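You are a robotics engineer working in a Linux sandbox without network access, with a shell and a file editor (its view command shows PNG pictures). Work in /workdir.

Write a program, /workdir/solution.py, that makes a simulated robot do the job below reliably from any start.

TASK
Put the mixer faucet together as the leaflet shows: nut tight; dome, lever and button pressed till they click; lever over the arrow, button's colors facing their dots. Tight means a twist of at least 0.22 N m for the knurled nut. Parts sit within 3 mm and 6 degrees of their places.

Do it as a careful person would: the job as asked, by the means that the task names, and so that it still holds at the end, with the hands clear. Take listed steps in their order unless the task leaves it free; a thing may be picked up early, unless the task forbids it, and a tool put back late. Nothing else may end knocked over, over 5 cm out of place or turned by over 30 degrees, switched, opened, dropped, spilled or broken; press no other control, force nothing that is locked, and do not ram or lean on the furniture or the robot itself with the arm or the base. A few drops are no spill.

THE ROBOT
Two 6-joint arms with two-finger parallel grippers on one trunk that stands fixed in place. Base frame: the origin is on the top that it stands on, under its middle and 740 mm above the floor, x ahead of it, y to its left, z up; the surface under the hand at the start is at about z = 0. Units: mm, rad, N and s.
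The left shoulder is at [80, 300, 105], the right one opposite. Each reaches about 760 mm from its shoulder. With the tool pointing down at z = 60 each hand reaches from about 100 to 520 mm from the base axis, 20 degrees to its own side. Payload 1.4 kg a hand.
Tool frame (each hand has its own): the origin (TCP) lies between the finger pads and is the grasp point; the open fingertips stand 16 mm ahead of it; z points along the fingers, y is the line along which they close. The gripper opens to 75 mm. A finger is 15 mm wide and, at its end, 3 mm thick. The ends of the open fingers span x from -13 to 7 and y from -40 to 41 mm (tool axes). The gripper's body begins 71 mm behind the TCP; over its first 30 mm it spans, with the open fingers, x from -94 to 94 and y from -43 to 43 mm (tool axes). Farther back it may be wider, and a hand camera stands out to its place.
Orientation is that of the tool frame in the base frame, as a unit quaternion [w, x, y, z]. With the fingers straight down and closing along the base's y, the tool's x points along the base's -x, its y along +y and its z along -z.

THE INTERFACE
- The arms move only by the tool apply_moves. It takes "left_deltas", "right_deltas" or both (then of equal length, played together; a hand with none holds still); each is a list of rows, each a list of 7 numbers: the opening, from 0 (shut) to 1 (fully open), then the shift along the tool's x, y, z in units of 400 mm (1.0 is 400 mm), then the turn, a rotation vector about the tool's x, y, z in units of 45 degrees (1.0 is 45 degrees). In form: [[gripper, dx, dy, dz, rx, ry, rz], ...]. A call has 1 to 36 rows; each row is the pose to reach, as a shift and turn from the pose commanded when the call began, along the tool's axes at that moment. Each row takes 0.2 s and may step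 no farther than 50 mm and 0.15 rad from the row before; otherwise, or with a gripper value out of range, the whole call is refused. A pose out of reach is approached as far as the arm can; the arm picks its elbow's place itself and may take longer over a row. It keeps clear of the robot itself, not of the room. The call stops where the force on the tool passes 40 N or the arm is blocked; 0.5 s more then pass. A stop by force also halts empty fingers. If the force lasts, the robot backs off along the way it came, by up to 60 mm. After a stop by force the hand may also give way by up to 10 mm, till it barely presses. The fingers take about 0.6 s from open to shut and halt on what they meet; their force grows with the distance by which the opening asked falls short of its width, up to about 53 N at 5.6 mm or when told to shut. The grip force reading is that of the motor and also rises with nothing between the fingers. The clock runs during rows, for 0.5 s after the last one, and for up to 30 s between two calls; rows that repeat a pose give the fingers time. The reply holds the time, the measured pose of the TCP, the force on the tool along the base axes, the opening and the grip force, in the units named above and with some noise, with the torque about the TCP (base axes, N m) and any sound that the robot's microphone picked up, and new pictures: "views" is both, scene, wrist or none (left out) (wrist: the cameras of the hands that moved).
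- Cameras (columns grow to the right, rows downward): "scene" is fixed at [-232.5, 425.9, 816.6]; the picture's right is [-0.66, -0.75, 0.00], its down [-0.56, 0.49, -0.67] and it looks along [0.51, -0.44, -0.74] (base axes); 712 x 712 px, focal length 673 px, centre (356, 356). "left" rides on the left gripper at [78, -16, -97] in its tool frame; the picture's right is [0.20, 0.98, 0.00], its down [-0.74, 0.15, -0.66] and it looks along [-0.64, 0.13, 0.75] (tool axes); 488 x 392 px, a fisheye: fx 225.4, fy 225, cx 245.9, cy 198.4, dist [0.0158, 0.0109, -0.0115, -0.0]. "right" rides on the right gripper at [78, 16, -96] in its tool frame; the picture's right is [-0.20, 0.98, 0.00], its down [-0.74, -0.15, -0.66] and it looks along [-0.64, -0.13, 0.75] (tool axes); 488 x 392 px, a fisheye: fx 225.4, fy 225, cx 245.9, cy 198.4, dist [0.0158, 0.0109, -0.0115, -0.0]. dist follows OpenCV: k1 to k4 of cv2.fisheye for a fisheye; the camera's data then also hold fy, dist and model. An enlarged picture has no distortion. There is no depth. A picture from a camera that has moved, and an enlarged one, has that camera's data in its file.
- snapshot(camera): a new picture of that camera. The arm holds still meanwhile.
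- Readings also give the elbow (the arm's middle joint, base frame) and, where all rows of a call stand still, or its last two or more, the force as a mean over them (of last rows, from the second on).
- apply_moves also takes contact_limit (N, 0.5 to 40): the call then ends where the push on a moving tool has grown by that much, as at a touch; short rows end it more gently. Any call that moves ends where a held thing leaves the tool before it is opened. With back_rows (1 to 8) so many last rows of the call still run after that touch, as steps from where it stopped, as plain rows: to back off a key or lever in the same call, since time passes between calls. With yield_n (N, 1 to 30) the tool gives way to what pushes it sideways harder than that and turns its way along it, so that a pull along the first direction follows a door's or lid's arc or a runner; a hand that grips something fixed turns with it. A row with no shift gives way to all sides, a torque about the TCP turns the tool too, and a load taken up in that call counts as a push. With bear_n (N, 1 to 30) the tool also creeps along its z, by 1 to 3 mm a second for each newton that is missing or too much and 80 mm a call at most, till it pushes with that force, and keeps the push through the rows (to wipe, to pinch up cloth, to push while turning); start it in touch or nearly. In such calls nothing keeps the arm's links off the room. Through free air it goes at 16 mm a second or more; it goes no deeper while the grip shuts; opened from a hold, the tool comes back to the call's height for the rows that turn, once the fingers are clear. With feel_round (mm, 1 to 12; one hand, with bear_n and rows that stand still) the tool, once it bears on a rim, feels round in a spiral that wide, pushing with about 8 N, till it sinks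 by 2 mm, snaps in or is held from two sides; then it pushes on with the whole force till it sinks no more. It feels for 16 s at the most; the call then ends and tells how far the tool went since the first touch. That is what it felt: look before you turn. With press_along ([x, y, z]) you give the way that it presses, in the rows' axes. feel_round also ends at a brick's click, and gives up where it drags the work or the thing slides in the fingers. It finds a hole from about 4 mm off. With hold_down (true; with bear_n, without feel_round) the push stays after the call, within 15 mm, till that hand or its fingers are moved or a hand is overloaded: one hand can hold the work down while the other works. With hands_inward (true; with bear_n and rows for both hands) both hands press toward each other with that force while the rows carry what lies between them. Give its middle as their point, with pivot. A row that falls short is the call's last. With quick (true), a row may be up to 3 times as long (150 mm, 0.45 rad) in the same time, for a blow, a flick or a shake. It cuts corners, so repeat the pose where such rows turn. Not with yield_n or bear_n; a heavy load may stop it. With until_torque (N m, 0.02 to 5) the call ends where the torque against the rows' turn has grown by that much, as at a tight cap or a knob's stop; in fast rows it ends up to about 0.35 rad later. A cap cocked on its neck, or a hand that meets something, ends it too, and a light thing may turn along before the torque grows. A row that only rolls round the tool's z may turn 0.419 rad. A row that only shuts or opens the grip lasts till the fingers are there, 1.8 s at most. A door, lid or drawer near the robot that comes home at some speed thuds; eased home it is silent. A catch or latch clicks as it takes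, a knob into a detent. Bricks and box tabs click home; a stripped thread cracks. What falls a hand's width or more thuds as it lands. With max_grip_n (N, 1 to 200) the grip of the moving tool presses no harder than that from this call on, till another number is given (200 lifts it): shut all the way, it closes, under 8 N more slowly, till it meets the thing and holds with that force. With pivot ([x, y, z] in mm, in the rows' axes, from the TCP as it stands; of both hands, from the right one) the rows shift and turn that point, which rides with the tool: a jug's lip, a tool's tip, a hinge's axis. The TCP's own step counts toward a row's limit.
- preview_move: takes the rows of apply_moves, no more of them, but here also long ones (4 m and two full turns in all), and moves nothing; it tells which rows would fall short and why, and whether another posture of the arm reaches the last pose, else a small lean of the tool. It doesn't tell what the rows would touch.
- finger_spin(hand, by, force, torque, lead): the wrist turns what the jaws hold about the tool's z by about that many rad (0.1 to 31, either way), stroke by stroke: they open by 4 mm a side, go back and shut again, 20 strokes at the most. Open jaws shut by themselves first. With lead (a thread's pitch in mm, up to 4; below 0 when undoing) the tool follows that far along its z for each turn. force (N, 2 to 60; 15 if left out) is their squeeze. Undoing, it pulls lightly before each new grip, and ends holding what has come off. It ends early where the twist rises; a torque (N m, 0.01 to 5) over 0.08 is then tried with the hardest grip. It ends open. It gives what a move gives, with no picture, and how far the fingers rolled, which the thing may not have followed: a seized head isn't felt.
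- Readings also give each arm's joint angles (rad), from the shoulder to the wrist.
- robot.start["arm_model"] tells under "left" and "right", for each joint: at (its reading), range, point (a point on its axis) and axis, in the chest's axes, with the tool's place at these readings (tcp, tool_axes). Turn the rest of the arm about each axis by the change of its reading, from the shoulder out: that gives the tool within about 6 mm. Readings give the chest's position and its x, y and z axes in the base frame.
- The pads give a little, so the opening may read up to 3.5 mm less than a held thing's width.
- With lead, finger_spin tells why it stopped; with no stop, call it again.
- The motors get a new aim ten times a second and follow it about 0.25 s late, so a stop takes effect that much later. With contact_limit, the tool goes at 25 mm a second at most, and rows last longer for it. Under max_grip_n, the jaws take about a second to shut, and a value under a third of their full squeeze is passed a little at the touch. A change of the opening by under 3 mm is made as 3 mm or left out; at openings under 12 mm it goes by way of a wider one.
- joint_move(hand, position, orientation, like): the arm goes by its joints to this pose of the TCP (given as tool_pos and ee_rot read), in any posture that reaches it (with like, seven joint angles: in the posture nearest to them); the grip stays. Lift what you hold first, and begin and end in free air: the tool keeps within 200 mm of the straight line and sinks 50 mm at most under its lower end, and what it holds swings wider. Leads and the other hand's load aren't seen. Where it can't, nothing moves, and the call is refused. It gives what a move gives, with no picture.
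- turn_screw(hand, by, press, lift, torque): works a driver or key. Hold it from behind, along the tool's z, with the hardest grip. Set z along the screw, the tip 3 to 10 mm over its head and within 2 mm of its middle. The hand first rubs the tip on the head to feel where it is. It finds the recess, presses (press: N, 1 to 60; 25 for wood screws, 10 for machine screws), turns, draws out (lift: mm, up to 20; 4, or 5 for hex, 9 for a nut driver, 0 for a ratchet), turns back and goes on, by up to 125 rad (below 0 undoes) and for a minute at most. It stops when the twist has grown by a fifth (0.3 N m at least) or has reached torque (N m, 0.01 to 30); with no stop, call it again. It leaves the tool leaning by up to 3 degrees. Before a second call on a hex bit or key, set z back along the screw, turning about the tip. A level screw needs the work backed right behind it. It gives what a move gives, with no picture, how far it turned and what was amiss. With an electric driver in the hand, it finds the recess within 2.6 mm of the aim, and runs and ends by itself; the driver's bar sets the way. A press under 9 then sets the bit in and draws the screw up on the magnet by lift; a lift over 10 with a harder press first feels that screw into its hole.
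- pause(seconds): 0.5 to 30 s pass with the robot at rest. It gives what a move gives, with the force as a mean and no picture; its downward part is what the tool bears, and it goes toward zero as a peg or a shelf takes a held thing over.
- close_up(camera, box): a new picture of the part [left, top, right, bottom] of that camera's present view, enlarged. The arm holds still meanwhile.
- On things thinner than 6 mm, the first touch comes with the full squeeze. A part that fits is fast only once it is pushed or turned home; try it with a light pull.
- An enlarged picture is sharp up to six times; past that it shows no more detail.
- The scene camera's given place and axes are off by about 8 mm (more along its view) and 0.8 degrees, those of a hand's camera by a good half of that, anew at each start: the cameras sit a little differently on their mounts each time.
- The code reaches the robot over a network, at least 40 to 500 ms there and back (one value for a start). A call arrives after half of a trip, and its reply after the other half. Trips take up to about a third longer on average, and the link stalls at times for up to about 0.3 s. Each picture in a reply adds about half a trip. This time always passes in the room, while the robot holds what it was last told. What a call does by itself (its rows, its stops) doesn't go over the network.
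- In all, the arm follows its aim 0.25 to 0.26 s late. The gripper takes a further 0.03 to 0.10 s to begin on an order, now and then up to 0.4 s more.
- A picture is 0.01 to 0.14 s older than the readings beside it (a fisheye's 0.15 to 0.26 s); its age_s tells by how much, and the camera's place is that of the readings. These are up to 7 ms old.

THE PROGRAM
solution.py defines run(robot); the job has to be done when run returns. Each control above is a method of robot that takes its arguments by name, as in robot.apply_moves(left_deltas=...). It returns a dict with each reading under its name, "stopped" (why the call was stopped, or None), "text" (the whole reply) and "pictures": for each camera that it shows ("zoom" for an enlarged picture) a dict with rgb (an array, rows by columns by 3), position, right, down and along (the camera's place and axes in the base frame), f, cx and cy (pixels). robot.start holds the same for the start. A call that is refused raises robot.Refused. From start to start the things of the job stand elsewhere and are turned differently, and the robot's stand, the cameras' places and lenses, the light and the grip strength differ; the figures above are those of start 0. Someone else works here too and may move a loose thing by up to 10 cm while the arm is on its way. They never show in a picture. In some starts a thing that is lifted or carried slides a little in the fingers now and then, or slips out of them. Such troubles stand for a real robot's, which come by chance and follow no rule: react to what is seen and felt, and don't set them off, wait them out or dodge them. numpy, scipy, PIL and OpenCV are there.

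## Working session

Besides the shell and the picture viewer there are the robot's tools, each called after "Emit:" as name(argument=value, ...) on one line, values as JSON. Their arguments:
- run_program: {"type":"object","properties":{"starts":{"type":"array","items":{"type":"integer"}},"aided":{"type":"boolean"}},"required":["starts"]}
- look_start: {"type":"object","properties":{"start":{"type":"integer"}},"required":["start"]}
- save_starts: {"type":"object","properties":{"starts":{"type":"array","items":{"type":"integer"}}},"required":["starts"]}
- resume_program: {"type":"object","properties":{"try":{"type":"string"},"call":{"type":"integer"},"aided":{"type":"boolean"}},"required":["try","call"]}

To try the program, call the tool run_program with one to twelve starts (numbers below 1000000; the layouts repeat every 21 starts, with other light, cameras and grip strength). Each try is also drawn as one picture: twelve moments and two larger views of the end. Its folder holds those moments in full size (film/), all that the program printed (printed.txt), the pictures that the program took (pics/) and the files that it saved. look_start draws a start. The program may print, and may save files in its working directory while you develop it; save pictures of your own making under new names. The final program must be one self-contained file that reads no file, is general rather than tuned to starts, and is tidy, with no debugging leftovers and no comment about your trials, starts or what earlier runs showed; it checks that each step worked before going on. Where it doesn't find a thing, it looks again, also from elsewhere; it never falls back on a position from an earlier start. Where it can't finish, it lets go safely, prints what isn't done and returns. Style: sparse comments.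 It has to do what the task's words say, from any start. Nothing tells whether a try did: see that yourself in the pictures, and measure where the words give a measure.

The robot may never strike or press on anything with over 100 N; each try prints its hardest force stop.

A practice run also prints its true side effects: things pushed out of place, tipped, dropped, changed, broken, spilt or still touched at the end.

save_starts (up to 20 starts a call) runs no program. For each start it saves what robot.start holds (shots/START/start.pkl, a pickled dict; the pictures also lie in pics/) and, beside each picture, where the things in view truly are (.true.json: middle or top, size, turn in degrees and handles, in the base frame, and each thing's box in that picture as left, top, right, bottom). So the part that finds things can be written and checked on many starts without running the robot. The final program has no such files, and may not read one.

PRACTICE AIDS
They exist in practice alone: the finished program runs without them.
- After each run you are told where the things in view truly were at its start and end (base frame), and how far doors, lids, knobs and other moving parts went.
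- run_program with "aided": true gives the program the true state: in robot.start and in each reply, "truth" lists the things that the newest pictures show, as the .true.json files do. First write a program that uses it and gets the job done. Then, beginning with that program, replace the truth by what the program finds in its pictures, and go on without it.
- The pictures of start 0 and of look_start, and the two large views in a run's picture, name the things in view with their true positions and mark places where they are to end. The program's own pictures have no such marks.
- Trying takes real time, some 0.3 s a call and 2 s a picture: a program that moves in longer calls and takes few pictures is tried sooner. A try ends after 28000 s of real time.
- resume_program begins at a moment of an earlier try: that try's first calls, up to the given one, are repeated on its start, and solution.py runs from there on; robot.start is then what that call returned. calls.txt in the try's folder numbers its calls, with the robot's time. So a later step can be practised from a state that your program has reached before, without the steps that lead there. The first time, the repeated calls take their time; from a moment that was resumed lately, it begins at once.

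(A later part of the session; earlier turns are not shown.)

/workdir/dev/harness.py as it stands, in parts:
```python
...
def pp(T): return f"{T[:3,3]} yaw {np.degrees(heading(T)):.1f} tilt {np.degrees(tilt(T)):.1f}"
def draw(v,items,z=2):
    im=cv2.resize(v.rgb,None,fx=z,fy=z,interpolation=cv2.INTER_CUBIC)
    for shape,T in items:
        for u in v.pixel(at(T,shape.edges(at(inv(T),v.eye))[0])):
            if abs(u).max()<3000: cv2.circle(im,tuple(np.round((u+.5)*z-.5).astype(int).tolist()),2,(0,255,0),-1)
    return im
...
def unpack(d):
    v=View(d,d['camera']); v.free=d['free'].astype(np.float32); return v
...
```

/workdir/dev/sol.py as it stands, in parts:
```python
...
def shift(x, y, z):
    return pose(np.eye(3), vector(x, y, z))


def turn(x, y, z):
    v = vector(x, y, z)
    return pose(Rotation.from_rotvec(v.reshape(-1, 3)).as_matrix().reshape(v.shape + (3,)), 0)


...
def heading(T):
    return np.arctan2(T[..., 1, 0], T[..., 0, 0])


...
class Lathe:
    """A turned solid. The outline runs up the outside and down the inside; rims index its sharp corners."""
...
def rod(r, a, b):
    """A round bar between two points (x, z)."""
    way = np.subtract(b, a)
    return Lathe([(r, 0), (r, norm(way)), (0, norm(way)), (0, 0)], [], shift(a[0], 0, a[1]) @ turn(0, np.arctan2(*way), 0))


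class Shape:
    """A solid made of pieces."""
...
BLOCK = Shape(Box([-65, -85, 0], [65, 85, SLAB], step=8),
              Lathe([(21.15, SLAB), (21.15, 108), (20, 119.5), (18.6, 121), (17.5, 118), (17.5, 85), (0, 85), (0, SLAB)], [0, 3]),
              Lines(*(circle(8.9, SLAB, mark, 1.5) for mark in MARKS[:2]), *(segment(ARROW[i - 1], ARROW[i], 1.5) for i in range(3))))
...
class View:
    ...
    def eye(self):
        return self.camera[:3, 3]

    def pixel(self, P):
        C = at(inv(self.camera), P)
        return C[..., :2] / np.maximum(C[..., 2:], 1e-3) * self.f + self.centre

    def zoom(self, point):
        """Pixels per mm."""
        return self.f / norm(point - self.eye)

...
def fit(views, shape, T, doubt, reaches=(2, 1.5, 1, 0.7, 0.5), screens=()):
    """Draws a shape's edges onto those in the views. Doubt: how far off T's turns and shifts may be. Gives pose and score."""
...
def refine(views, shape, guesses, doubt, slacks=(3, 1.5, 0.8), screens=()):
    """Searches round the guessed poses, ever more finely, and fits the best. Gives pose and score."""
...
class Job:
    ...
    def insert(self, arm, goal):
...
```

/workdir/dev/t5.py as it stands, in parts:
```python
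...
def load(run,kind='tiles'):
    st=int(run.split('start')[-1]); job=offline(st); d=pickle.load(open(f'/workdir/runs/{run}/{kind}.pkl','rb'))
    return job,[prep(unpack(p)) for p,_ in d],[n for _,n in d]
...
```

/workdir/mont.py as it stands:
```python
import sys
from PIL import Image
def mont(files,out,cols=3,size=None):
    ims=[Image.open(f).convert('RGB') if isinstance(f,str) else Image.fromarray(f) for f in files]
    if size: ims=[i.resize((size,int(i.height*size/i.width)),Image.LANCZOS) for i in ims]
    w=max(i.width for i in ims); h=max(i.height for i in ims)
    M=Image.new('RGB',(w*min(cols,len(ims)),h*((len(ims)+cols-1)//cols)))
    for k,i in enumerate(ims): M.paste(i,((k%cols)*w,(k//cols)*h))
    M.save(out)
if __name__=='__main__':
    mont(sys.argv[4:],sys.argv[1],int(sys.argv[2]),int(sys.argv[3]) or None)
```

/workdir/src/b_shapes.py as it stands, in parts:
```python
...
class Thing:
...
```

View /workdir/m.png

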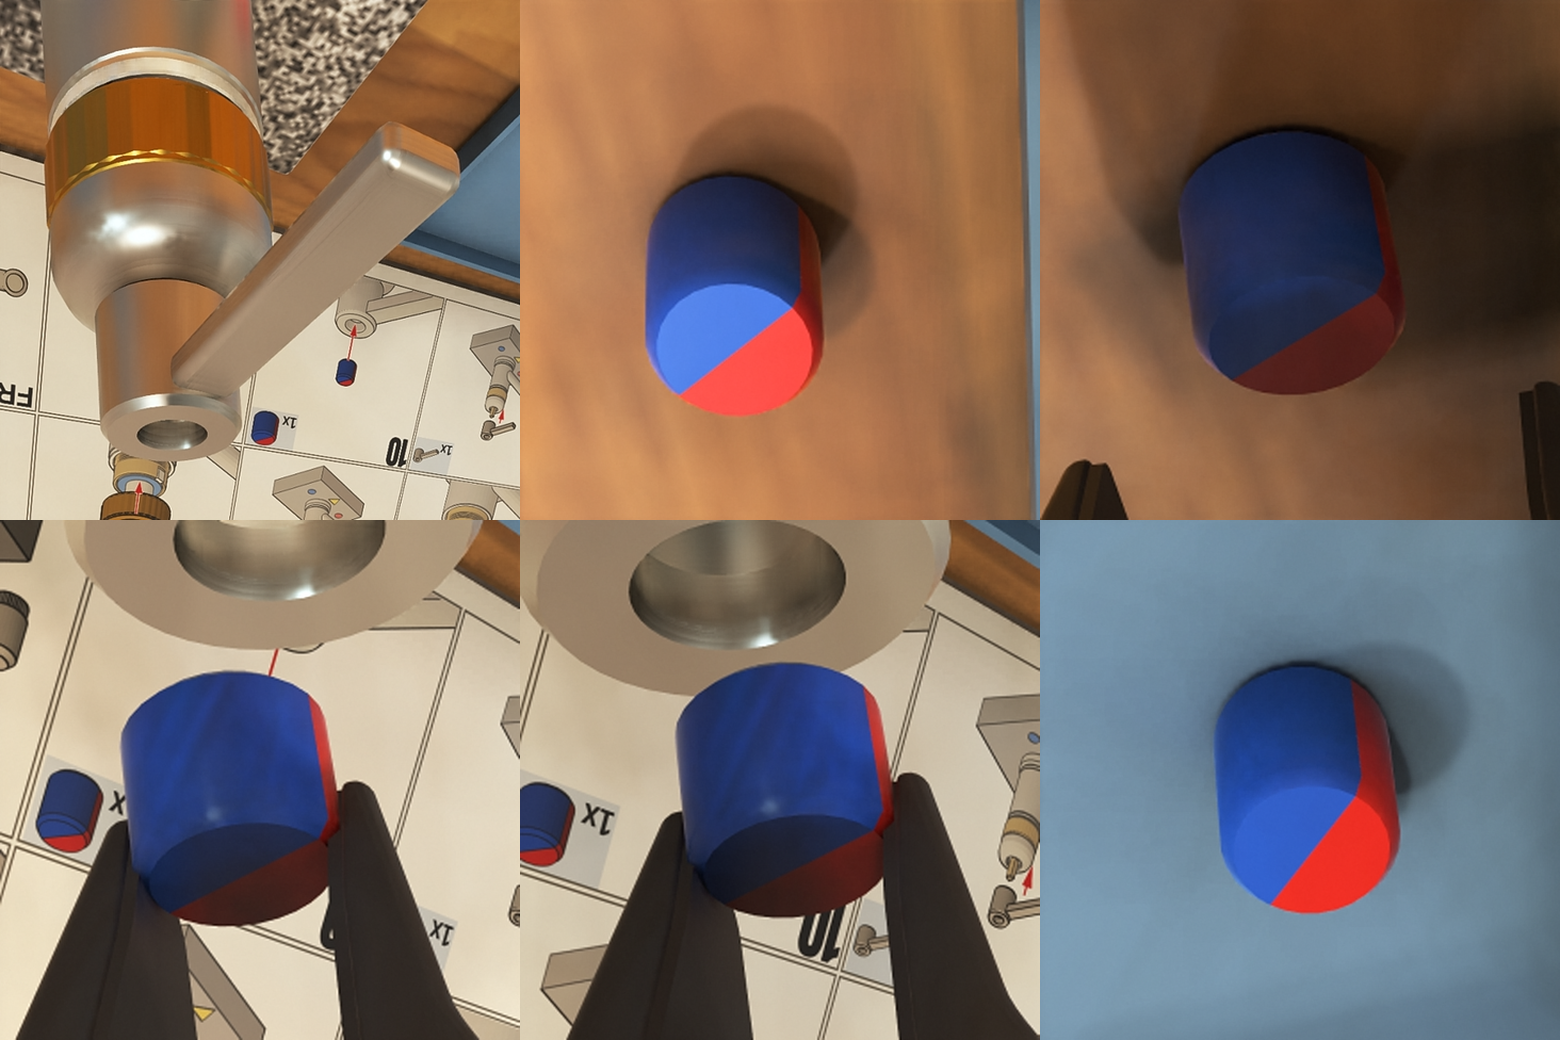

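```bash
cd /workdir; sed -n 120,275p runs/030_start14/log.txt | cut -c1-175
```

```text
== CKPT call 273 t=565.3 real=571 wait=459 pics=81 done upper glide ring
cartridge right 4.4 [ -95. -120.    0.] yaw -20.0 tilt 0.0 lean 22.0
  pre #38 cartridge: [  -2.63 -249.23    3.3 ] yaw 175.0 tilt 0.3 score 0.83
  pre #39 cartridge: [  -2.29 -249.53    3.45] yaw 175.4 tilt 0.4 score 0.82
  pre #40 cartridge: [  -2.65 -249.23    3.46] yaw 175.7 tilt 0.5 score 0.80
  grasp miss [-0.15  0.7  -0.99] width 20.7 [ 0.  -0.9  1.2]
   slip 0.77 0.78 [ 0.11 -0.08  0.17] [ 0.    0.09 -1.18]
  hand #41 cartridge: [ -93.15 -126.23   70.51] yaw -23.3 tilt 0.8 score 0.78
   moved in hand [ 1.52 -0.99  0.42] [ 0.76  1.11 -2.7 ]
cartridge left 1.9 [ 0.  0. 85.] yaw 0.0 tilt 0.0 lean 22.0
  pre #42 cartridge: [ -94.73 -122.52   -0.03] yaw -17.2 tilt 0.3 score 0.84
  pre #43 cartridge: [ -94.9  -122.38   -0.3 ] yaw -17.1 tilt 0.3 score 0.84
  pre #44 cartridge: [ -94.45 -122.56   -0.3 ] yaw -17.1 tilt 0.3 score 0.83
  grasp miss [-0.47  0.76 -0.93] width 20.7 [ 0.6 -0.1  2. ]
   slip 0.78 0.79 [ 0.08 -0.03 -0.06] [-0.02 -0.02  0.09]
  hand #45 cartridge: [  1.29   2.06 139.88] yaw 0.4 tilt 0.7 score 0.79
   moved in hand [1.95 0.23 0.36] [-0.54 -1.25  0.25]
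== CKPT call 314 t=641.4 real=633 wait=510 pics=89 hover cartridge
  trim [0.38 0.28 0.23]
   slip 0.78 0.78 [-0.06  0.04 -0.11] [0.1  0.2  0.03]
  hand #46 cartridge: [  0.92   0.47 133.56] yaw 0.1 tilt 0.3 score 0.78
   moved in hand [-0.03  0.02  0.  ] [0.01 0.04 0.04]
  settle [-0.65  0.34 -0.47] [ -0.28   0.62 123.53] yaw -0.1 tilt 0.1
    slide 117.5 [  1.14  -0.78 119.07] yaw 0.1 tilt 0.2 [ 1.3 -1.3 -0.3]
    slide 110.1 [  0.24   0.1  108.32] yaw 0.1 tilt 0.2 [ 0.8 -0.4  0.2]
    slide 96.3 [ 0.2   0.11 96.68] yaw 0.1 tilt 0.2 [ 1.  -0.7  1. ]
    slide 84.0 [ 0.65  0.28 86.05] yaw 0.2 tilt 0.1 [ 0.2 -1.5  2.4]
  seat #47 cartridge: [ 2.84 -1.28 85.26] yaw 0.2 tilt 3.7 score 0.62
  truth [('artridge', [313.0, 87.0, 123.0], -90.0, 0), ('et block', [315.0, 87.0, 61.0], -90.0, 0)]
== CKPT call 333 t=665.6 real=661 wait=535 pics=93 done cartridge
nut right 0.8 [  0.    0.  109.5] yaw 60.0 tilt 0.0 lean 29.0
  pre #48 nut: [  53.15 -294.13    5.16] yaw -2.3 tilt 6.1 score 0.07
nut: the nut is no longer there
  find #49 nut: [   3.99 -328.93    3.19] yaw -70.0 tilt 1.0 score 0.75
nut right 0.8 [  0.    0.  109.5] yaw 30.0 tilt 0.0 lean 29.0
  pre #50 nut: [   2.81 -330.28    3.66] yaw -70.0 tilt 0.9 score 0.64
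  pre #51 nut: [   3.09 -331.16    3.87] yaw -70.0 tilt 0.9 score 0.67
  pre #52 nut: [   2.82 -330.66    3.81] yaw -70.0 tilt 0.3 score 0.76
  grasp miss [ 0.07  0.94 -1.28] width 52.7 [-1.9 -0.3  1.6]
   slip 0.74 0.73 [-0.2  -0.09  0.11] [-0.    0.    0.92]
  hand #53 nut: [  1.11  -5.4  169.89] yaw 29.3 tilt 1.8 score 0.73
   moved in hand [-0.99 -1.44 -0.05] [-0.02 -0.09 -0.  ]
== CKPT call 356 t=708.9 real=700 wait=567 pics=100 hover nut
  trim [-0.42 -0.04  0.1 ]
   slip 0.74 0.74 [ 0.06  0.07 -0.02] [ 0.08 -0.02  0.23]
  hand #54 nut: [ -0.09  -0.03 136.27] yaw 30.1 tilt 0.3 score 0.74
   moved in hand [-0.27 -0.03  0.09] [ 0.08  0.09 -0.  ]
  settle [ 0.21  0.16 -1.24] [ -0.21   0.11 125.76] yaw 29.9 tilt 0.2
    slide 119.8 [  0.77   1.4  124.77] yaw 29.9 tilt 0.5 [ 0.2  1.4 -1.4]
    wiggle 0 [2. 0.] 6.0 [0. 0.] [  1.22  -4.08 122.58] yaw 29.8 tilt 0.6 [0.6 0.6 0. ]
    wiggle 1 [-1.94  0.92] 4.0 [0.11 1.21] [ -5.91   1.02 123.13] yaw 30.0 tilt 0.7 [-0.7 -1.3 -2.2]
    wiggle 2 [ 1.46 -1.78] 2.7 [1.17 1.17] [  1.95  -4.36 122.97] yaw 29.7 tilt 0.7 [-1.9 -2.5 -2.4]
    wiggle 3 [-0.6   2.38] 1.6 [0.89 1.93] [ -2.42   0.19 123.46] yaw 30.2 tilt 0.7 [-2.1 -1.9 -2.3]
    wiggle 4 [-0.51 -2.55] 2.4 [1.31 2.57] [ -0.64  -2.08 121.26] yaw 30.0 tilt 0.9 [1.1 3.2 0.5]
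    slide 115.3 [ -0.35   0.79 118.18] yaw 30.0 tilt 0.4 [ 1.9  0.6 -1. ]
    slide 109.2 [  0.81  -0.68 109.23] yaw 29.7 tilt 0.3 [1.6 2.6 1.8]
  seat #55 nut: [ -0.17   0.24 108.92] yaw 42.5 tilt 0.5 score 0.74
  stroke 144.0 None [-0.04, -0.09, 0.06] 52.4
  stroke 143.7 None [0.06, 0.06, 0.07] 53.0
  stroke 143.6 None [0.18, 0.19, 0.02] 53.7
  stroke 143.9 None [-0.06, -0.3, 0.07] 53.7
  stroke 143.4 None [0.08, -0.07, 0.05] 52.0
  stroke 143.5 None [0.0, -0.1, 0.04] 52.7
  stroke 143.8 None [-0.04, -0.14, 0.07] 53.4
   [437] stopped in row 24 (left hand): the torque grew by the amount asked; the commanded pose is now the measured one
  stroke 88.4 stopped in row 24 (left hand): the torque grew by the amount asked; the commanded pose is now the measured one [0.15, -0.23, -0.34] 53.7
  stroke 21.3 None [-0.01, -0.01, 0.32] 53.7
   [445] stopped in row 7 (left hand): the torque grew by the amount asked; the commanded pose is now the measured one
  stroke 19.5 stopped in row 7 (left hand): the torque grew by the amount asked; the commanded pose is now the measured one [-0.07, -0.05, -0.02] 53.4
  stroke 21.4 None [0.02, 0.01, 0.31] 53.4
   [455] stopped in row 5 (left hand): the torque grew by the amount asked; the commanded pose is now the measured one
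  stroke 11.8 stopped in row 5 (left hand): the torque grew by the amount asked; the commanded pose is now the measured one [0.07, 0.0, 0.0] 52.4
  stroke 21.1 None [0.03, -0.01, 0.36] 53.4
   [465] stopped in row 6 (left hand): the torque grew by the amount asked; the commanded pose is now the measured one
  stroke 13.0 stopped in row 6 (left hand): the torque grew by the amount asked; the commanded pose is now the measured one [-0.07, -0.01, -0.01] 52.4
  stroke 21.5 None [0.0, -0.04, 0.29] 53.7
nut: the nut does not get tight
  seat #56 nut: [ -0.34  -0.15 104.34] yaw 51.7 tilt 0.7 score 0.62
   [487] stopped in row 6 (left hand): the torque grew by the amount asked; the commanded pose is now the measured one
  stroke 12.9 stopped in row 6 (left hand): the torque grew by the amount asked; the commanded pose is now the measured one [0.06, -0.04, -0.07] 52.4
  stroke 21.5 None [0.09, 0.03, 0.3] 53.0
   [497] stopped in row 6 (left hand): the torque grew by the amount asked; the commanded pose is now the measured one
  stroke 14.9 stopped in row 6 (left hand): the torque grew by the amount asked; the commanded pose is now the measured one [0.03, 0.0, -0.07] 52.7
  stroke 21.6 None [0.01, -0.02, 0.26] 53.7
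   [507] stopped in row 17 (left hand): the held thing left the tool; the commanded pose is now the measured one
  stroke 62.9 stopped in row 17 (left hand): the held thing left the tool; the commanded pose is now the measured one [0.0, 0.01, -0.02] 14.6
   [514] stopped in row 14 (left hand): the torque grew by the amount asked; the commanded pose is now the measured one
  stroke 12.2 stopped in row 14 (left hand): the torque grew by the amount asked; the commanded pose is now the measured one [-0.01, 0.01, -0.07] 52.0
  seat #57 nut: [ -0.77  -0.18 104.67] yaw 50.2 tilt 0.7 score 0.68
  truth [('rled nut', [315.0, 87.0, 118.0], -12.0, 0), ('et block', [315.0, 87.0, 61.0], -90.0, 0)]
== CKPT call 517 t=1106.7 real=1172 wait=1033 pics=108 done nut
dome right 1.8 [  0.    0.  124.5] yaw 60.0 tilt 0.0 lean 29.0
  pre #58 dome: [  54.83 -401.78    3.96] yaw 6.9 tilt 0.3 score 0.75
  pre #59 dome: [  55.   -402.1     3.75] yaw 6.9 tilt 0.3 score 0.79
  pre #60 dome: [  54.97 -402.42    3.84] yaw 6.9 tilt 0.1 score 0.85
  grasp miss [-0.01  0.59  0.56] width 55.4 [-0.4  0.4  2.3]
dome: the dome slipped out
  tray [  8.86 309.02   0.02] yaw 17.4 tilt 0.0 ['[ 10. 311.   0.] yaw 17.0 tilt 0.0']
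  tray [  58.01 -247.05    0.14] yaw 5.7 tilt 0.1 ['[  13. -295.    0.] yaw -3.0 tilt 0.0']
  find #61 dome: [ 166.6  -395.92    5.09] yaw -14.7 tilt 14.0 score 0.75
dome right 1.6 [  0.    0.  124.5] yaw 90.0 tilt 0.0 lean 29.0
  pre #62 dome: [ 165.79 -393.99    6.3 ] yaw -14.8 tilt 13.7 score 0.67
  pre #63 dome: [ 165.5  -394.14    6.03] yaw -14.7 tilt 14.0 score 0.72
  pre #64 dome: [ 165.47 -394.29    5.51] yaw -14.8 tilt 13.6 score 0.80
  grasp miss [ 0.84 -0.03 -0.59] width 51.7 [ 1.6 -0.2  1.4]
   slip 0.9 0.88 [ 0.07 -0.12 -0.06] [-0.11  0.01 -1.61]
  hand #65 dome: [  0.78  -1.02 178.34] yaw 89.8 tilt 1.0 score 0.88
   moved in hand [ 0.07 -0.62  1.34] [ 0.66 -0.74  0.  ]
== CKPT call 580 t=1275.0 real=1308 wait=1138 pics=128 hover dome
  trim [-0.14 -0.31 -0.14]
   slip 0.9 0.91 [-0.    0.    0.02] [-0.02  0.01 -0.03]
  hand #66 dome: [ -0.34   0.01 143.61] yaw 90.0 tilt 0.3 score 0.91
   moved in hand [ 0.03 -0.06 -0.07] [-0.05 -0.04 -0.  ]
  settle [0.3  0.1  0.36] [  0.16  -0.21 134.36] yaw 90.0 tilt 0.2
    slide 128.4 [ -0.13  -0.39 127.25] yaw 90.0 tilt 0.1 [2.  1.4 1.2]
  push 6 [ -1.26  -0.29 125.38] yaw 90.1 tilt 0.2 [1.2 2.4 2.6]
  push 12 [ -2.03  -0.82 124.  ] yaw 90.0 tilt 0.4 [0.9 1.8 8.3]
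  push 17 [ -3.82  -1.78 122.19] yaw 90.1 tilt 0.8 [ 0.6 -0.2 12.5]
  push 21 [ -4.53  -1.91 121.33] yaw 90.2 tilt 1.2 [ 2.3  1.3 16.6]
  push 24 [ -5.21  -2.12 120.66] yaw 90.2 tilt 1.4 [ 0.2 -0.5 17.5]
  push 27 [ -6.7   -2.67 118.13] yaw 90.3 tilt 1.8 [ 1.5  0.4 20.9]
  push 30 [ -7.    -2.88 115.06] yaw 90.3 tilt 2.4 [ 1.3 -1.2 21.7]
  push 33 [ -7.35  -2.65 112.68] yaw 90.4 tilt 2.6 [ 1.   0.7 23.9]
  push 36 [ -8.15  -2.62 112.15] yaw 90.5 tilt 3.0 [ 0.4  0.2 26.9]
dome: the dome does not click
dome right 0.8 [  0.    0.  124.5] yaw 105.0 tilt 0.0 lean 29.0
   slip 0.91 0.91 [ 0.08 -0.09 -0.04] [-0.08 -0.07 -0.21]
  hand #67 dome: [ -1.93   0.66 184.87] yaw 104.8 tilt 1.4 score 0.91
   moved in hand [-0.13  0.47 -0.3 ] [-0.21 -0.05 -0.  ]
== CKPT call 604 t=1303.8 real=1358 wait=1186 pics=131 hover dome
  trim [ 0.47 -0.6  -0.21]
   slip 0.87 0.86 [ 0.08 -0.12 -0.05] [-0.13 -0.04 -0.57]
  hand #68 dome: [ -0.44  -0.49 142.77] yaw 105.1 tilt 0.1 score 0.86
   moved in hand [-0.08  0.12  0.03] [ 0.11 -0.01  0.  ]
  settle [ 0.34 -0.26  0.14] [  0.81  -0.86 134.14] yaw 105.0 tilt 0.1
    slide 128.1 [  0.59  -1.12 129.57] yaw 105.1 tilt 0.3 [ 1.1  1.3 -0.2]
    slide 125.5 [  0.89   0.02 126.57] yaw 104.8 tilt 0.6 [0.9 2.1 0.6]
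  push 6 [  0.15  -0.42 125.14] yaw 105.0 tilt 0.4 [0.1 2.2 5. ]
  push 12 [ -0.66  -1.02 123.51] yaw 104.9 tilt 0.5 [-0.2 -1.   6.5]
  push 17 [ -2.18  -1.99 122.02] yaw 104.8 tilt 0.9 [ 0.7  0.2 11.3]
  push 21 [ -3.4   -1.64 121.12] yaw 104.9 tilt 1.1 [ 1.5  1.4 17.1]
  push 24 [ -3.16  -2.08 120.27] yaw 104.9 tilt 1.2 [ 0.1 -0.7 19.7]
  push 27 [ -4.46  -3.44 117.98] yaw 105.0 tilt 1.7 [ 0.   0.2 20.6]
  push 30 [ -4.58  -3.44 114.9 ] yaw 105.0 tilt 2.3 [ 0.3  1.5 23.3]
  push 33 [ -5.36  -3.23 112.81] yaw 105.0 tilt 2.4 [ 1.8  2.2 26.2]
  push 36 [ -5.79  -3.35 111.82] yaw 105.1 tilt 2.5 [-0.1  0.7 28.4]
dome: the dome does not click
dome right 0.8 [  0.    0.  124.5] yaw 105.0 tilt 0.0 lean 29.0
   slip 0.91 0.91 [ 0.02 -0.01 -0.01] [ 0.01 -0.03 -0.22]
  hand #69 dome: [ -0.4    0.86 184.81] yaw 105.0 tilt 1.7 score 0.91
   moved in hand [ 0.08  0.17 -0.28] [-0.32 -0.09 -0.  ]
== CKPT call 630 t=1334.1 real=1406 wait=1231 pics=134 hover dome
  trim [-0.79  0.21  0.01]
   slip 0.85 0.87 [-0.19  0.17  0.1 ] [ 0.12  0.15 -0.02]
  hand #70 dome: [  0.38  -0.22 141.59] yaw 105.0 tilt 0.2 score 0.87
   moved in hand [ 0.19 -0.19 -0.15] [-0.13 -0.13 -0.  ]
```

View /workdir/runs/030_start14/film.png

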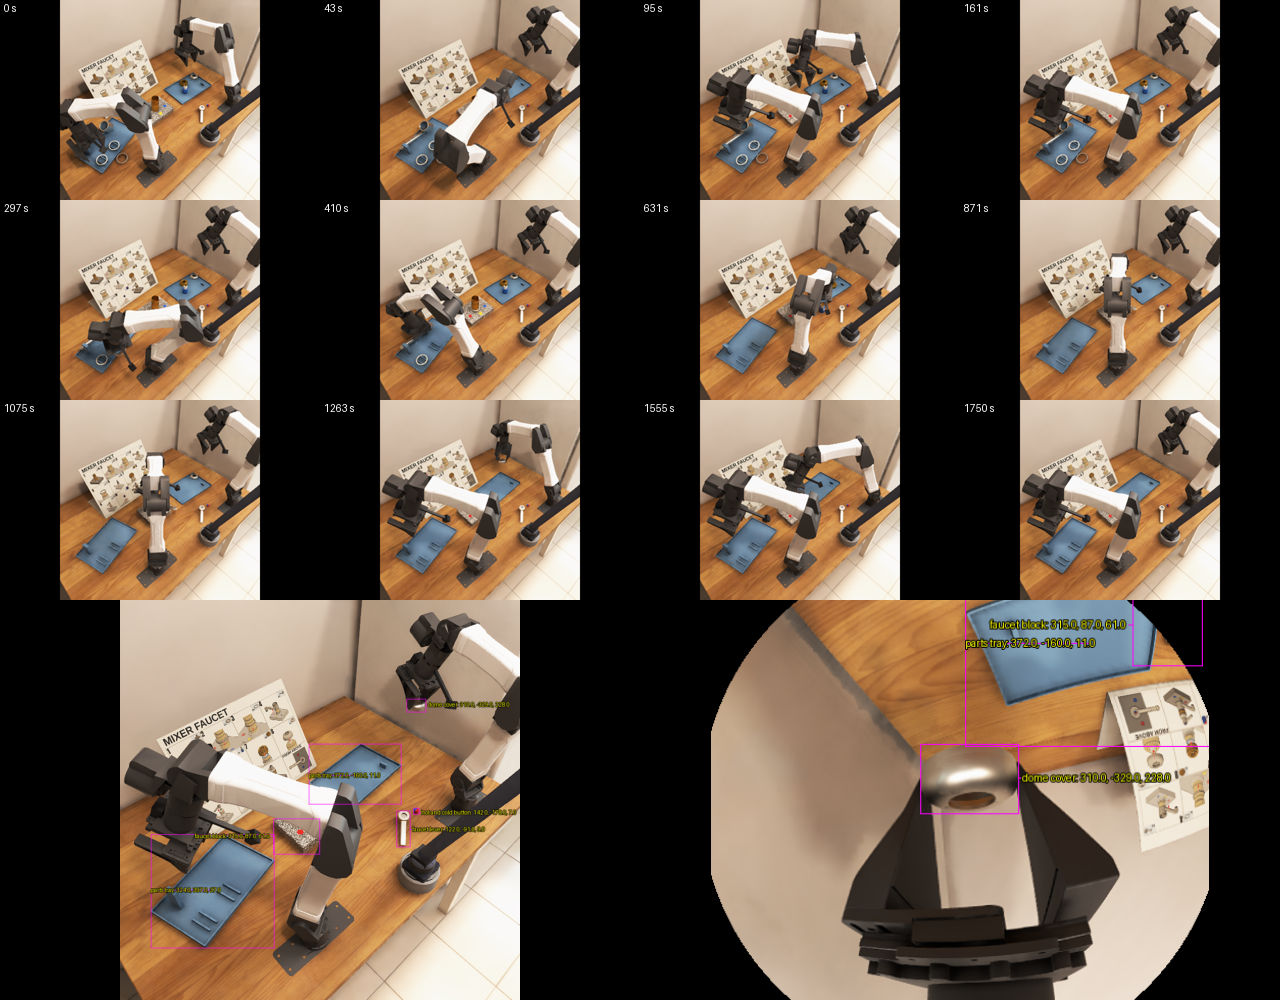

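```bash
cd /workdir; sed -n 72,110p runs/030_start0/log.txt | cut -c1-160; ls runs/030_start0/v_02*; python3 mont.py m.png 3 640 runs/030_start0/v_026*.jpg runs/030_start0/v_027*.jpg runs/030_start0/v_028*.jpg
```

```text
== CKPT call 163 t=371.8 real=365 wait=276 pics=56 done lower glide ring
spout left 2.3 [ 0.  0. 48.] yaw -30.0 tilt 0.0 lean 29.0
  pre #21 spout: [ 33.32 269.83   3.04] yaw -93.7 tilt 0.3 score 0.72
  pre #22 spout: [ 33.3  270.66   2.68] yaw -93.5 tilt 0.3 score 0.67
  pre #23 spout: [ 33.18 269.8    3.06] yaw -94.0 tilt 0.6 score 0.68
  grasp miss [-0.69 -0.16 -0.26] width 52.3 [ 0.7 -0.1  1.9]
   slip 0.67 0.68 [-0.24 -0.01  0.34] [ 0.49 -0.22 -4.96]
  hand #24 spout: [ -1.63   0.02 130.47] yaw -30.4 tilt 2.0 score 0.68
   moved in hand [-0.86 -1.09  1.46] [-0.19 -0.32 -0.08]
== CKPT call 179 t=397.2 real=389 wait=295 pics=60 hover spout
  trim [-0.32  0.27  0.22]
   slip 0.64 0.69 [ 0.84  0.06 -0.67] [-0.82 -0.14 -3.88]
  hand #25 spout: [ -1.17   1.2  134.5 ] yaw -29.8 tilt 0.6 score 0.69
   moved in hand [-0.28 -0.08  0.15] [ 0.41 -0.01 -0.34]
  settle [-0.13 -0.15  0.28] [ -0.45   0.12 124.28] yaw -30.1 tilt 0.2
    slide 118.3 [ -0.28   0.34 119.18] yaw -30.1 tilt 0.0 [ 1.8 -1.7 -1.5]
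    slide 110.2 [ -0.99   1.07 108.66] yaw -30.1 tilt 0.1 [ 0.9 -1.9 -1.7]
    slide 96.7 [-0.27  0.18 98.45] yaw -30.1 tilt 0.1 [-0.4 -1.1 -2.1]
    slide 83.4 [-0.1   0.39 85.05] yaw -30.0 tilt 0.1 [ 0.3 -0.6 -1.3]
    slide 70.0 [-0.13  1.02 72.67] yaw -29.9 tilt 0.2 [-0.6 -0.1 -2.3]
    slide 57.7 [-0.52  0.88 58.8 ] yaw -30.0 tilt 0.5 [-0.2 -0.8 -0.2]
    slide 47.0 [-0.83  0.63 49.89] yaw -30.0 tilt 0.1 [-0.1  0.7 -1.6]
  seat #26 spout: [-0.08  0.22 49.07] yaw -30.7 tilt 0.6 score 0.50
  seat #27 spout: [-0.66 -0.19 48.22] yaw -32.4 tilt 1.1 score 0.43
  seat #28 spout: [ 0.32 -0.32 48.71] yaw -30.7 tilt 0.7 score 0.42
spout: the spout is not seen on the faucet
  find #29 spout: [-0.81 14.35 18.09] yaw -44.9 tilt 29.8 score 0.41
  find #30 spout: [141.75 -25.23  37.23] yaw -122.2 tilt 85.8 score 0.34
  tray [ -4.56 317.73  -0.01] yaw -4.1 tilt 0.1 ['[ -4. 317.   0.] yaw -4.0 tilt 0.0']
  tray [  12.72 -296.85   -0.06] yaw -3.2 tilt 0.0 ['[  13. -296.    0.] yaw -2.0 tilt 0.0']
  find #31 spout: [ 151.19 -541.51   31.9 ] yaw -41.9 tilt 85.2 score 0.29
  find #32 spout: [ 140.07 -558.9    19.93] yaw -170.1 tilt 36.2 score 0.36
  find #33 spout: [-306.99  531.97   42.01] yaw 128.4 tilt 96.3 score 0.36
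  find #34 spout: [-218.33  303.07   18.26] yaw -89.7 tilt 35.5 score 0.37
  find #35 spout: [78.39 63.6  41.3 ] yaw 102.6 tilt 87.0 score 0.41
  find #36 spout: [68.68 21.19 26.38] yaw -91.0 tilt 78.4 score 0.41
  find #37 spout: [ 19.96 149.24  13.9 ] yaw -151.5 tilt 30.0 score 0.54
  find #38 spout: [134.04 185.93  31.22] yaw 9.2 tilt 81.0 score 0.49
  tray [ -4.59 317.45   0.05] yaw -4.2 tilt 0.0 ['[ -4. 317.   0.] yaw -4.0 tilt 0.0']
runs/030_start0/v_020.pkl
runs/030_start0/v_020_seat.jpg
runs/030_start0/v_021.pkl
runs/030_start0/v_021_pre.jpg
runs/030_start0/v_022.pkl
runs/030_start0/v_022_pre.jpg
runs/030_start0/v_023.pkl
runs/030_start0/v_023_pre.jpg
runs/030_start0/v_024.pkl
runs/030_start0/v_024_hand.jpg
runs/030_start0/v_025.pkl
runs/030_start0/v_025_hand.jpg
runs/030_start0/v_026.pkl
runs/030_start0/v_026_seat.jpg
runs/030_start0/v_027.pkl
runs/030_start0/v_027_seat.jpg
runs/030_start0/v_028.pkl
runs/030_start0/v_028_seat.jpg
runs/030_start0/v_029.pkl
runs/030_start0/v_029_find.jpg
```

View /workdir/m.png

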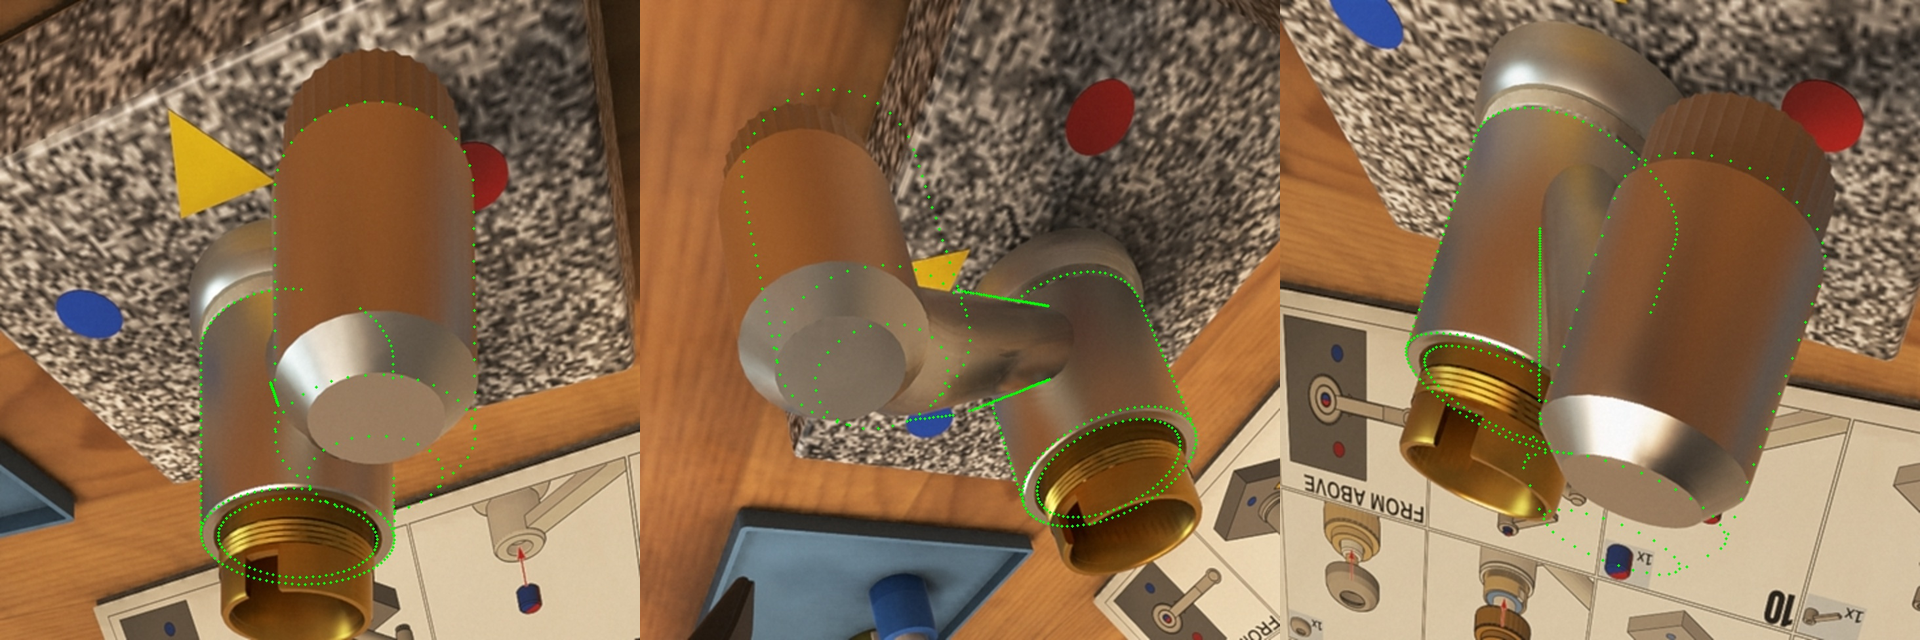

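```bash
cd /workdir/dev; cat > r1.py <<'E'
from harness import *
from scipy.optimize import least_squares
V=[unpack(pickle.load(open(f'/workdir/runs/030_start0/v_0{n}.pkl','rb'))[2]) for n in (26,27,28)]
uv=np.array([(376,418),(201,370),(342,491)])*488/640-.5
r=least_squares(lambda p:np.concatenate([v.pixel(p)-u for v,u in zip(V,uv)]),[-115,65,150]); print(r.x,r.fun,np.hypot(*r.x[:2]),np.degrees(np.arctan2(-r.x[1],-r.x[0])))
for v in V: print(v.eye,v.f,v.zoom(r.x), 69*488/640/v.zoom(r.x))
for f in sorted(glob.glob('/workdir/runs/030_*/v_*.pkl')):
    d=pickle.load(open(f,'rb'))
    if d[1]=='spout' and d[0] in('seat','pre','hand') : print(f,d[0],pp(d[3]),round(d[4],2),d[2]['camera'][:3,3])
E
python3 r1.py
```

```text
[-116.05   68.36  148.87] [-2.58  1.39 -0.44  2.05  4.6  -0.99] 134.6861356996306 -30.500754256599052
[-215.01  107.5   215.97] 664.3 5.280457350700981 9.9636255925854
[-152.04  137.77  223.34] 572.3 5.299904180945319 9.927066264548156
[-215.9    94.98  181.41] 665.9 6.146227340963774 8.560129178649934
/workdir/runs/030_start0/v_021.pkl pre [ 33.32 269.83   3.04] yaw -93.7 tilt 0.3 0.72 [ -7.12 384.92 150.09]
/workdir/runs/030_start0/v_022.pkl pre [ 33.3  270.66   2.68] yaw -93.5 tilt 0.3 0.67 [-14.37 385.98 120.45]
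/workdir/runs/030_start0/v_023.pkl pre [ 33.18 269.8    3.06] yaw -94.0 tilt 0.6 0.68 [-14.37 386.42  92.41]
/workdir/runs/030_start0/v_024.pkl hand [ -1.63   0.02 130.47] yaw -30.4 tilt 2.0 0.68 [-122.22    8.88  210.62]
/workdir/runs/030_start0/v_025.pkl hand [ -1.17   1.2  134.5 ] yaw -29.8 tilt 0.6 0.69 [-124.37    9.48  210.17]
/workdir/runs/030_start0/v_026.pkl seat [-0.08  0.22 49.07] yaw -30.7 tilt 0.6 0.5 [-215.01  107.5   215.97]
/workdir/runs/030_start0/v_027.pkl seat [-0.66 -0.19 48.22] yaw -32.4 tilt 1.1 0.43 [-152.04  137.77  223.34]
/workdir/runs/030_start0/v_028.pkl seat [ 0.32 -0.32 48.71] yaw -30.7 tilt 0.7 0.42 [-215.9    94.98  181.41]
/workdir/runs/030_start14/v_021.pkl pre [ 76.5  258.48  16.13] yaw -80.7 tilt 31.0 0.69 [ 96.25 206.59 215.9 ]
/workdir/runs/030_start14/v_022.pkl pre [ 76.57 258.75  16.16] yaw -80.8 tilt 31.2 0.74 [ 97.56 208.96 186.01]
/workdir/runs/030_start14/v_023.pkl pre [ 76.82 258.73  16.35] yaw -80.9 tilt 31.3 0.77 [ 95.59 210.01 158.49]
/workdir/runs/030_start14/v_024.pkl hand [  0.56  10.06 132.88] yaw 90.6 tilt 3.0 0.81 [-10.9  117.   223.17]
/workdir/runs/030_start14/v_025.pkl hand [ -0.7   -0.1  131.73] yaw 89.7 tilt 0.2 0.83 [-12.04 111.5  216.32]
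/workdir/runs/030_start14/v_026.pkl seat [ 0.38  0.44 48.17] yaw 93.5 tilt 1.4 0.44 [ -11.45 -221.29  214.44]
/workdir/runs/030_start14/v_027.pkl seat [-0.41  1.53 48.2 ] yaw 90.1 tilt 2.1 0.61 [ -39.51 -204.27  239.36]
/workdir/runs/030_start14/v_028.pkl pre [-1.95  2.58 47.21] yaw 90.7 tilt 2.0 0.74 [  46.95 -111.13  192.65]
/workdir/runs/030_start14/v_029.pkl pre [-2.4   1.81 47.93] yaw 90.5 tilt 2.2 0.8 [  48.25 -104.61  154.45]
/workdir/runs/030_start14/v_030.pkl pre [-0.68  0.94 48.74] yaw 90.1 tilt 2.5 0.71 [  47.64 -106.54  134.36]
/workdir/runs/030_start14/v_031.pkl seat [-0.17  0.29 48.89] yaw 0.6 tilt 2.0 0.59 [-215.28   52.18  207.85]
/workdir/runs/030_start19/v_023.pkl pre [ 53.12 254.51   3.38] yaw -88.2 tilt 0.4 0.72 [104.84 373.31 159.59]
/workdir/runs/030_start19/v_024.pkl pre [ 53.72 253.99   3.4 ] yaw -88.5 tilt 0.6 0.7 [105.24 374.2  125.67]
/workdir/runs/030_start19/v_025.pkl pre [ 53.58 254.51   4.65] yaw -88.2 tilt 0.8 0.7 [104.65 374.87  97.27]
/workdir/runs/030_start19/v_026.pkl hand [  3.03   4.72 128.27] yaw -1.3 tilt 2.9 0.73 [-115.34   56.1   214.87]
/workdir/runs/030_start19/v_027.pkl hand [ -0.2    0.84 128.19] yaw -0.0 tilt 0.2 0.73 [-118.52   53.99  214.65]
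/workdir/runs/030_start19/v_028.pkl seat [ 0.92  0.11 48.19] yaw -0.3 tilt 2.1 0.69 [-188.6    81.51  211.68]
```

```bash
cd /workdir/dev; cat > r2.py <<'E'
from harness import *
which=sys.argv[1]
def spout(p):
    x0,r,za,zb,zc,zt,rt,ra,rr,z1,x2,z2,z3,R,H=p
    return Shape(Lathe([(R, 0), (R, H), (21.8, H), (21.8, 0)], range(4)),
              rod(rr, (-28, z1), (x2, z2)), rod(rr, (x2, z2), (-124, z3)),
              Lathe([(ra,za),(ra,zb),(r, zb), (r, zc), (rt, zt), (0, zt), (0, za)], [0,2,3,4], shift(x0, 0, 0)))
def button(p):
    r,zc,rt,zt=p
    return Shape(Lathe([(r, 0), (r, zc), (rt, zt), (0, zt), (0, 0)], [0, 2], step=1))
make,p,steps={'spout':(spout,[-131.3,12.45,63,71.7,102,106,8.45,11.8,9.45,20.6,-105,82.7,95.9,26.5,50],[.5,.2,1,.7,.7,.5,.4,.3,.2,.7,0,.7,1,0,.3]),
 'button':(button,[7.5,10.3,6.4,13],[0.1,.4,.15,0.15])}[which]
p=np.array(p,float); steps=np.array(steps)
D=[]
for f in sorted(glob.glob('/workdir/runs/030_*/v_*.pkl')):
    d=pickle.load(open(f,'rb'))
    if d[1]==which and d[4]>.41 and (d[0] in('seat','pre','hand') or d[4]>.66):
        T=d[3]
        if which=='button' and d[0]!='hand': T=shift(*T[:2,3],4*(T[2,3]>1.5))@turn(0,0,heading(T))
        v=unpack(d[2]); scr=[Thing('b',BLOCK,np.eye(4))]*(d[0]=='seat')
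        dbt=[.03,.03,.05,1,1,1] if which=='spout' or d[0]=='hand' else [.004,.004,.05,2,2,.5]
        D.append([f,v,refine([v],make(p),T,dbt,screens=scr)[0],dbt,scr])
if which=='button': D=D[:22]
def score(p,upd=False):
    s=make(p); out=[]
    for d in D:
        T,sc=fit([d[1]],s,d[2],d[3],(1,.7,.5) if which=='spout' else (.6,.4,.3),d[4]); out.append(sc)
        if upd: d[2]=T
    return np.array(out)
best=score(p,True); print(best)
for rnd in range(4):
    for i in np.flatnonzero(steps):
        for sg in (1,-1):
            moved=False
            while True:
                q=p.copy(); q[i]+=sg*steps[i]; s=score(q)
                if s.mean()>best.mean()+1e-4: p,best,moved=q,s,True
                else: break
            if moved: break
    best=score(p,True); print(rnd,p,best.mean(),flush=True); steps=steps*(.5 if rnd%2 else 1)
for d,s in zip(D,best): print(d[0][14:],pp(d[2]),round(s,2))
sys.path.insert(0,'/workdir'); from mont import mont
mont([draw(d[1],[(make(p),d[2])]) for d in D[::max(1,len(D)//8)][:8]],f'/workdir/m_{which}.png',4,450)
E
(OMP_NUM_THREADS=1 timeout 560 python3 r2.py spout > r2s.txt 2>&1 &) ; OMP_NUM_THREADS=1 timeout 500 python3 r2.py button; sleep 100; cat r2s.txt
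```

```text
[0.5  0.61 0.62 0.65 0.66 0.64 0.69 0.72 0.75 0.59 0.6  0.62 0.73 0.69 0.68 0.68 0.72 0.59 0.61 0.63 0.65 0.72]
0 [ 7.6  11.1   6.55 12.55] 0.8337676923035118
1 [ 7.6  10.7   6.55 12.4 ] 0.8527216174168479
2 [ 7.65 10.7   6.63 12.32] 0.8783303133126261
3 [ 7.6  10.9   6.63 12.32] 0.8839338853238862
030_start0/v_008.pkl [ -14.27 -333.12    0.83] yaw 26.8 tilt 0.3 0.76
030_start14/v_008.pkl [-175.   -266.99    0.29] yaw 86.2 tilt 0.3 0.82
030_start19/v_010.pkl [ -88.01 -232.95   -0.18] yaw -143.6 tilt 0.3 0.86
030_start19/v_066.pkl [ -89.33 -234.31   -0.27] yaw -154.1 tilt 0.7 0.92
030_start19/v_067.pkl [ -88.89 -234.38   -0.38] yaw -141.0 tilt 0.4 0.93
030_start19/v_068.pkl [ -88.68 -234.06   -0.86] yaw -140.5 tilt 0.4 0.88
030_start19/v_069.pkl [  2.55  -4.57 193.71] yaw 5.2 tilt 5.9 0.96
030_start19/v_070.pkl [ -2.18   0.64 187.78] yaw 0.9 tilt 6.0 0.96
030_start19/v_071.pkl [  -4.38 -178.57   75.41] yaw -75.4 tilt 5.6 0.96
030_start19/v_072.pkl [  -6.01 -179.04    4.19] yaw -82.5 tilt 0.4 0.77
030_start19/v_073.pkl [  -6.18 -180.22    3.96] yaw -84.0 tilt 0.3 0.81
030_start19/v_074.pkl [  -6.23 -180.19    3.93] yaw -86.5 tilt 0.2 0.81
030_start19/v_075.pkl [  2.27  -2.65 193.57] yaw 1.2 tilt 7.5 0.93
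030_start19/v_076.pkl [ -0.21   0.28 187.03] yaw 1.0 tilt 6.4 0.96
030_start19/v_077.pkl [  0.52  -0.61 194.64] yaw 1.1 tilt 6.0 0.95
030_start19/v_078.pkl [ -0.17   0.8  187.55] yaw 1.4 tilt 5.9 0.96
030_start19/v_079.pkl [  -3.81 -179.25   74.88] yaw -71.7 tilt 5.9 0.97
030_start19/v_080.pkl [  -5.23 -180.29    4.03] yaw -81.7 tilt 0.3 0.79
030_start19/v_081.pkl [  -5.38 -181.38    4.14] yaw -83.5 tilt 0.6 0.78
030_start19/v_082.pkl [  -5.07 -181.04    3.82] yaw -82.1 tilt 0.4 0.78
030_start19/v_083.pkl [  2.44  -1.98 193.11] yaw -0.8 tilt 6.2 0.94
030_start19/v_084.pkl [ -0.64   0.79 186.81] yaw 0.8 tilt 6.4 0.94
[0.75 0.72 0.67 0.61 0.71 0.71 0.61 0.65 0.65 0.7  0.68 0.72 0.65 0.78 0.81 0.42 0.61 0.59 0.65 0.63 0.63 0.67 0.72 0.7  0.7  0.68 0.67 0.65]
0 [-130.8    12.65   64.     71.7   102.    106.      8.45   11.5     9.45   19.9  -105.     82.7    95.9    26.5    50.  ] 0.6855208639359013
1 [-130.3    12.65   65.     71.7   102.    106.      8.45   11.5     9.45   19.9  -105.     82.7    94.9    26.5    50.  ] 0.6889535014065463
2 [-130.3    12.65   64.5    71.7   102.    106.      8.45   11.35    9.45   20.25 -105.     82.7    94.9    26.5    50.  ] 0.6929211919858148
3 [-130.05   12.65   64.5    72.05  102.    106.      8.45   11.35    9.45   20.25 -105.     82.7    94.4    26.5    50.  ] 0.6936459987848992
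030_start0/v_002.pkl [ 34.86 269.73   4.33] yaw -94.3 tilt 1.1 0.74
030_start0/v_021.pkl [ 33.42 269.88   3.27] yaw -93.7 tilt 0.2 0.73
030_start0/v_022.pkl [ 33.51 270.39   2.58] yaw -93.4 tilt 0.2 0.68
030_start0/v_023.pkl [ 33.22 270.05   3.37] yaw -90.9 tilt 0.2 0.66
030_start0/v_024.pkl [ -1.9    0.25 130.88] yaw -31.2 tilt 2.3 0.76
030_start0/v_025.pkl [ -0.58   0.79 133.95] yaw -29.5 tilt 0.3 0.71
030_start0/v_026.pkl [ 1.1  -0.96 48.85] yaw -30.5 tilt 2.8 0.66
030_start0/v_027.pkl [ 0.82 -0.76 48.95] yaw -30.2 tilt 2.9 0.7
030_start0/v_028.pkl [ 0.97 -0.76 48.93] yaw -30.6 tilt 2.7 0.68
030_start14/v_002.pkl [ 77.31 257.78  16.04] yaw -80.6 tilt 30.2 0.72
030_start14/v_021.pkl [ 76.47 258.53  17.01] yaw -80.8 tilt 30.6 0.69
030_start14/v_022.pkl [ 76.56 258.75  16.16] yaw -80.8 tilt 31.2 0.73
030_start14/v_023.pkl [ 77.01 258.42  17.06] yaw -80.9 tilt 32.2 0.66
030_start14/v_024.pkl [  0.56  10.07 132.88] yaw 90.5 tilt 3.0 0.8
030_start14/v_025.pkl [ -0.72  -0.04 131.75] yaw 89.7 tilt 0.2 0.82
030_start14/v_026.pkl [ 0.33  0.96 47.81] yaw 93.6 tilt 1.5 0.44
030_start14/v_027.pkl [-0.55  1.07 48.66] yaw 90.1 tilt 2.4 0.67
030_start14/v_028.pkl [-2.01  2.55 47.46] yaw 90.5 tilt 2.1 0.6
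030_start14/v_029.pkl [-2.47  1.95 47.92] yaw 90.5 tilt 2.2 0.67
030_start14/v_030.pkl [-0.73  1.03 48.6 ] yaw 90.4 tilt 2.3 0.63
030_start14/v_031.pkl [ 0.82 -0.27 48.83] yaw 1.8 tilt 2.4 0.69
030_start19/v_004.pkl [ 55.47 255.06   2.57] yaw -87.3 tilt 1.6 0.66
030_start19/v_023.pkl [ 53.05 254.56   3.55] yaw -88.1 tilt 0.5 0.72
030_start19/v_024.pkl [ 53.69 254.27   4.01] yaw -88.3 tilt 0.6 0.72
030_start19/v_025.pkl [ 53.52 254.24   4.56] yaw -88.1 tilt 0.8 0.75
030_start19/v_026.pkl [  1.97   4.66 129.57] yaw 0.1 tilt 1.5 0.73
030_start19/v_027.pkl [ -1.61   0.97 129.72] yaw 1.2 tilt 1.7 0.73
030_start19/v_028.pkl [ 0.4  -0.01 48.95] yaw 0.5 tilt 2.3 0.69
```

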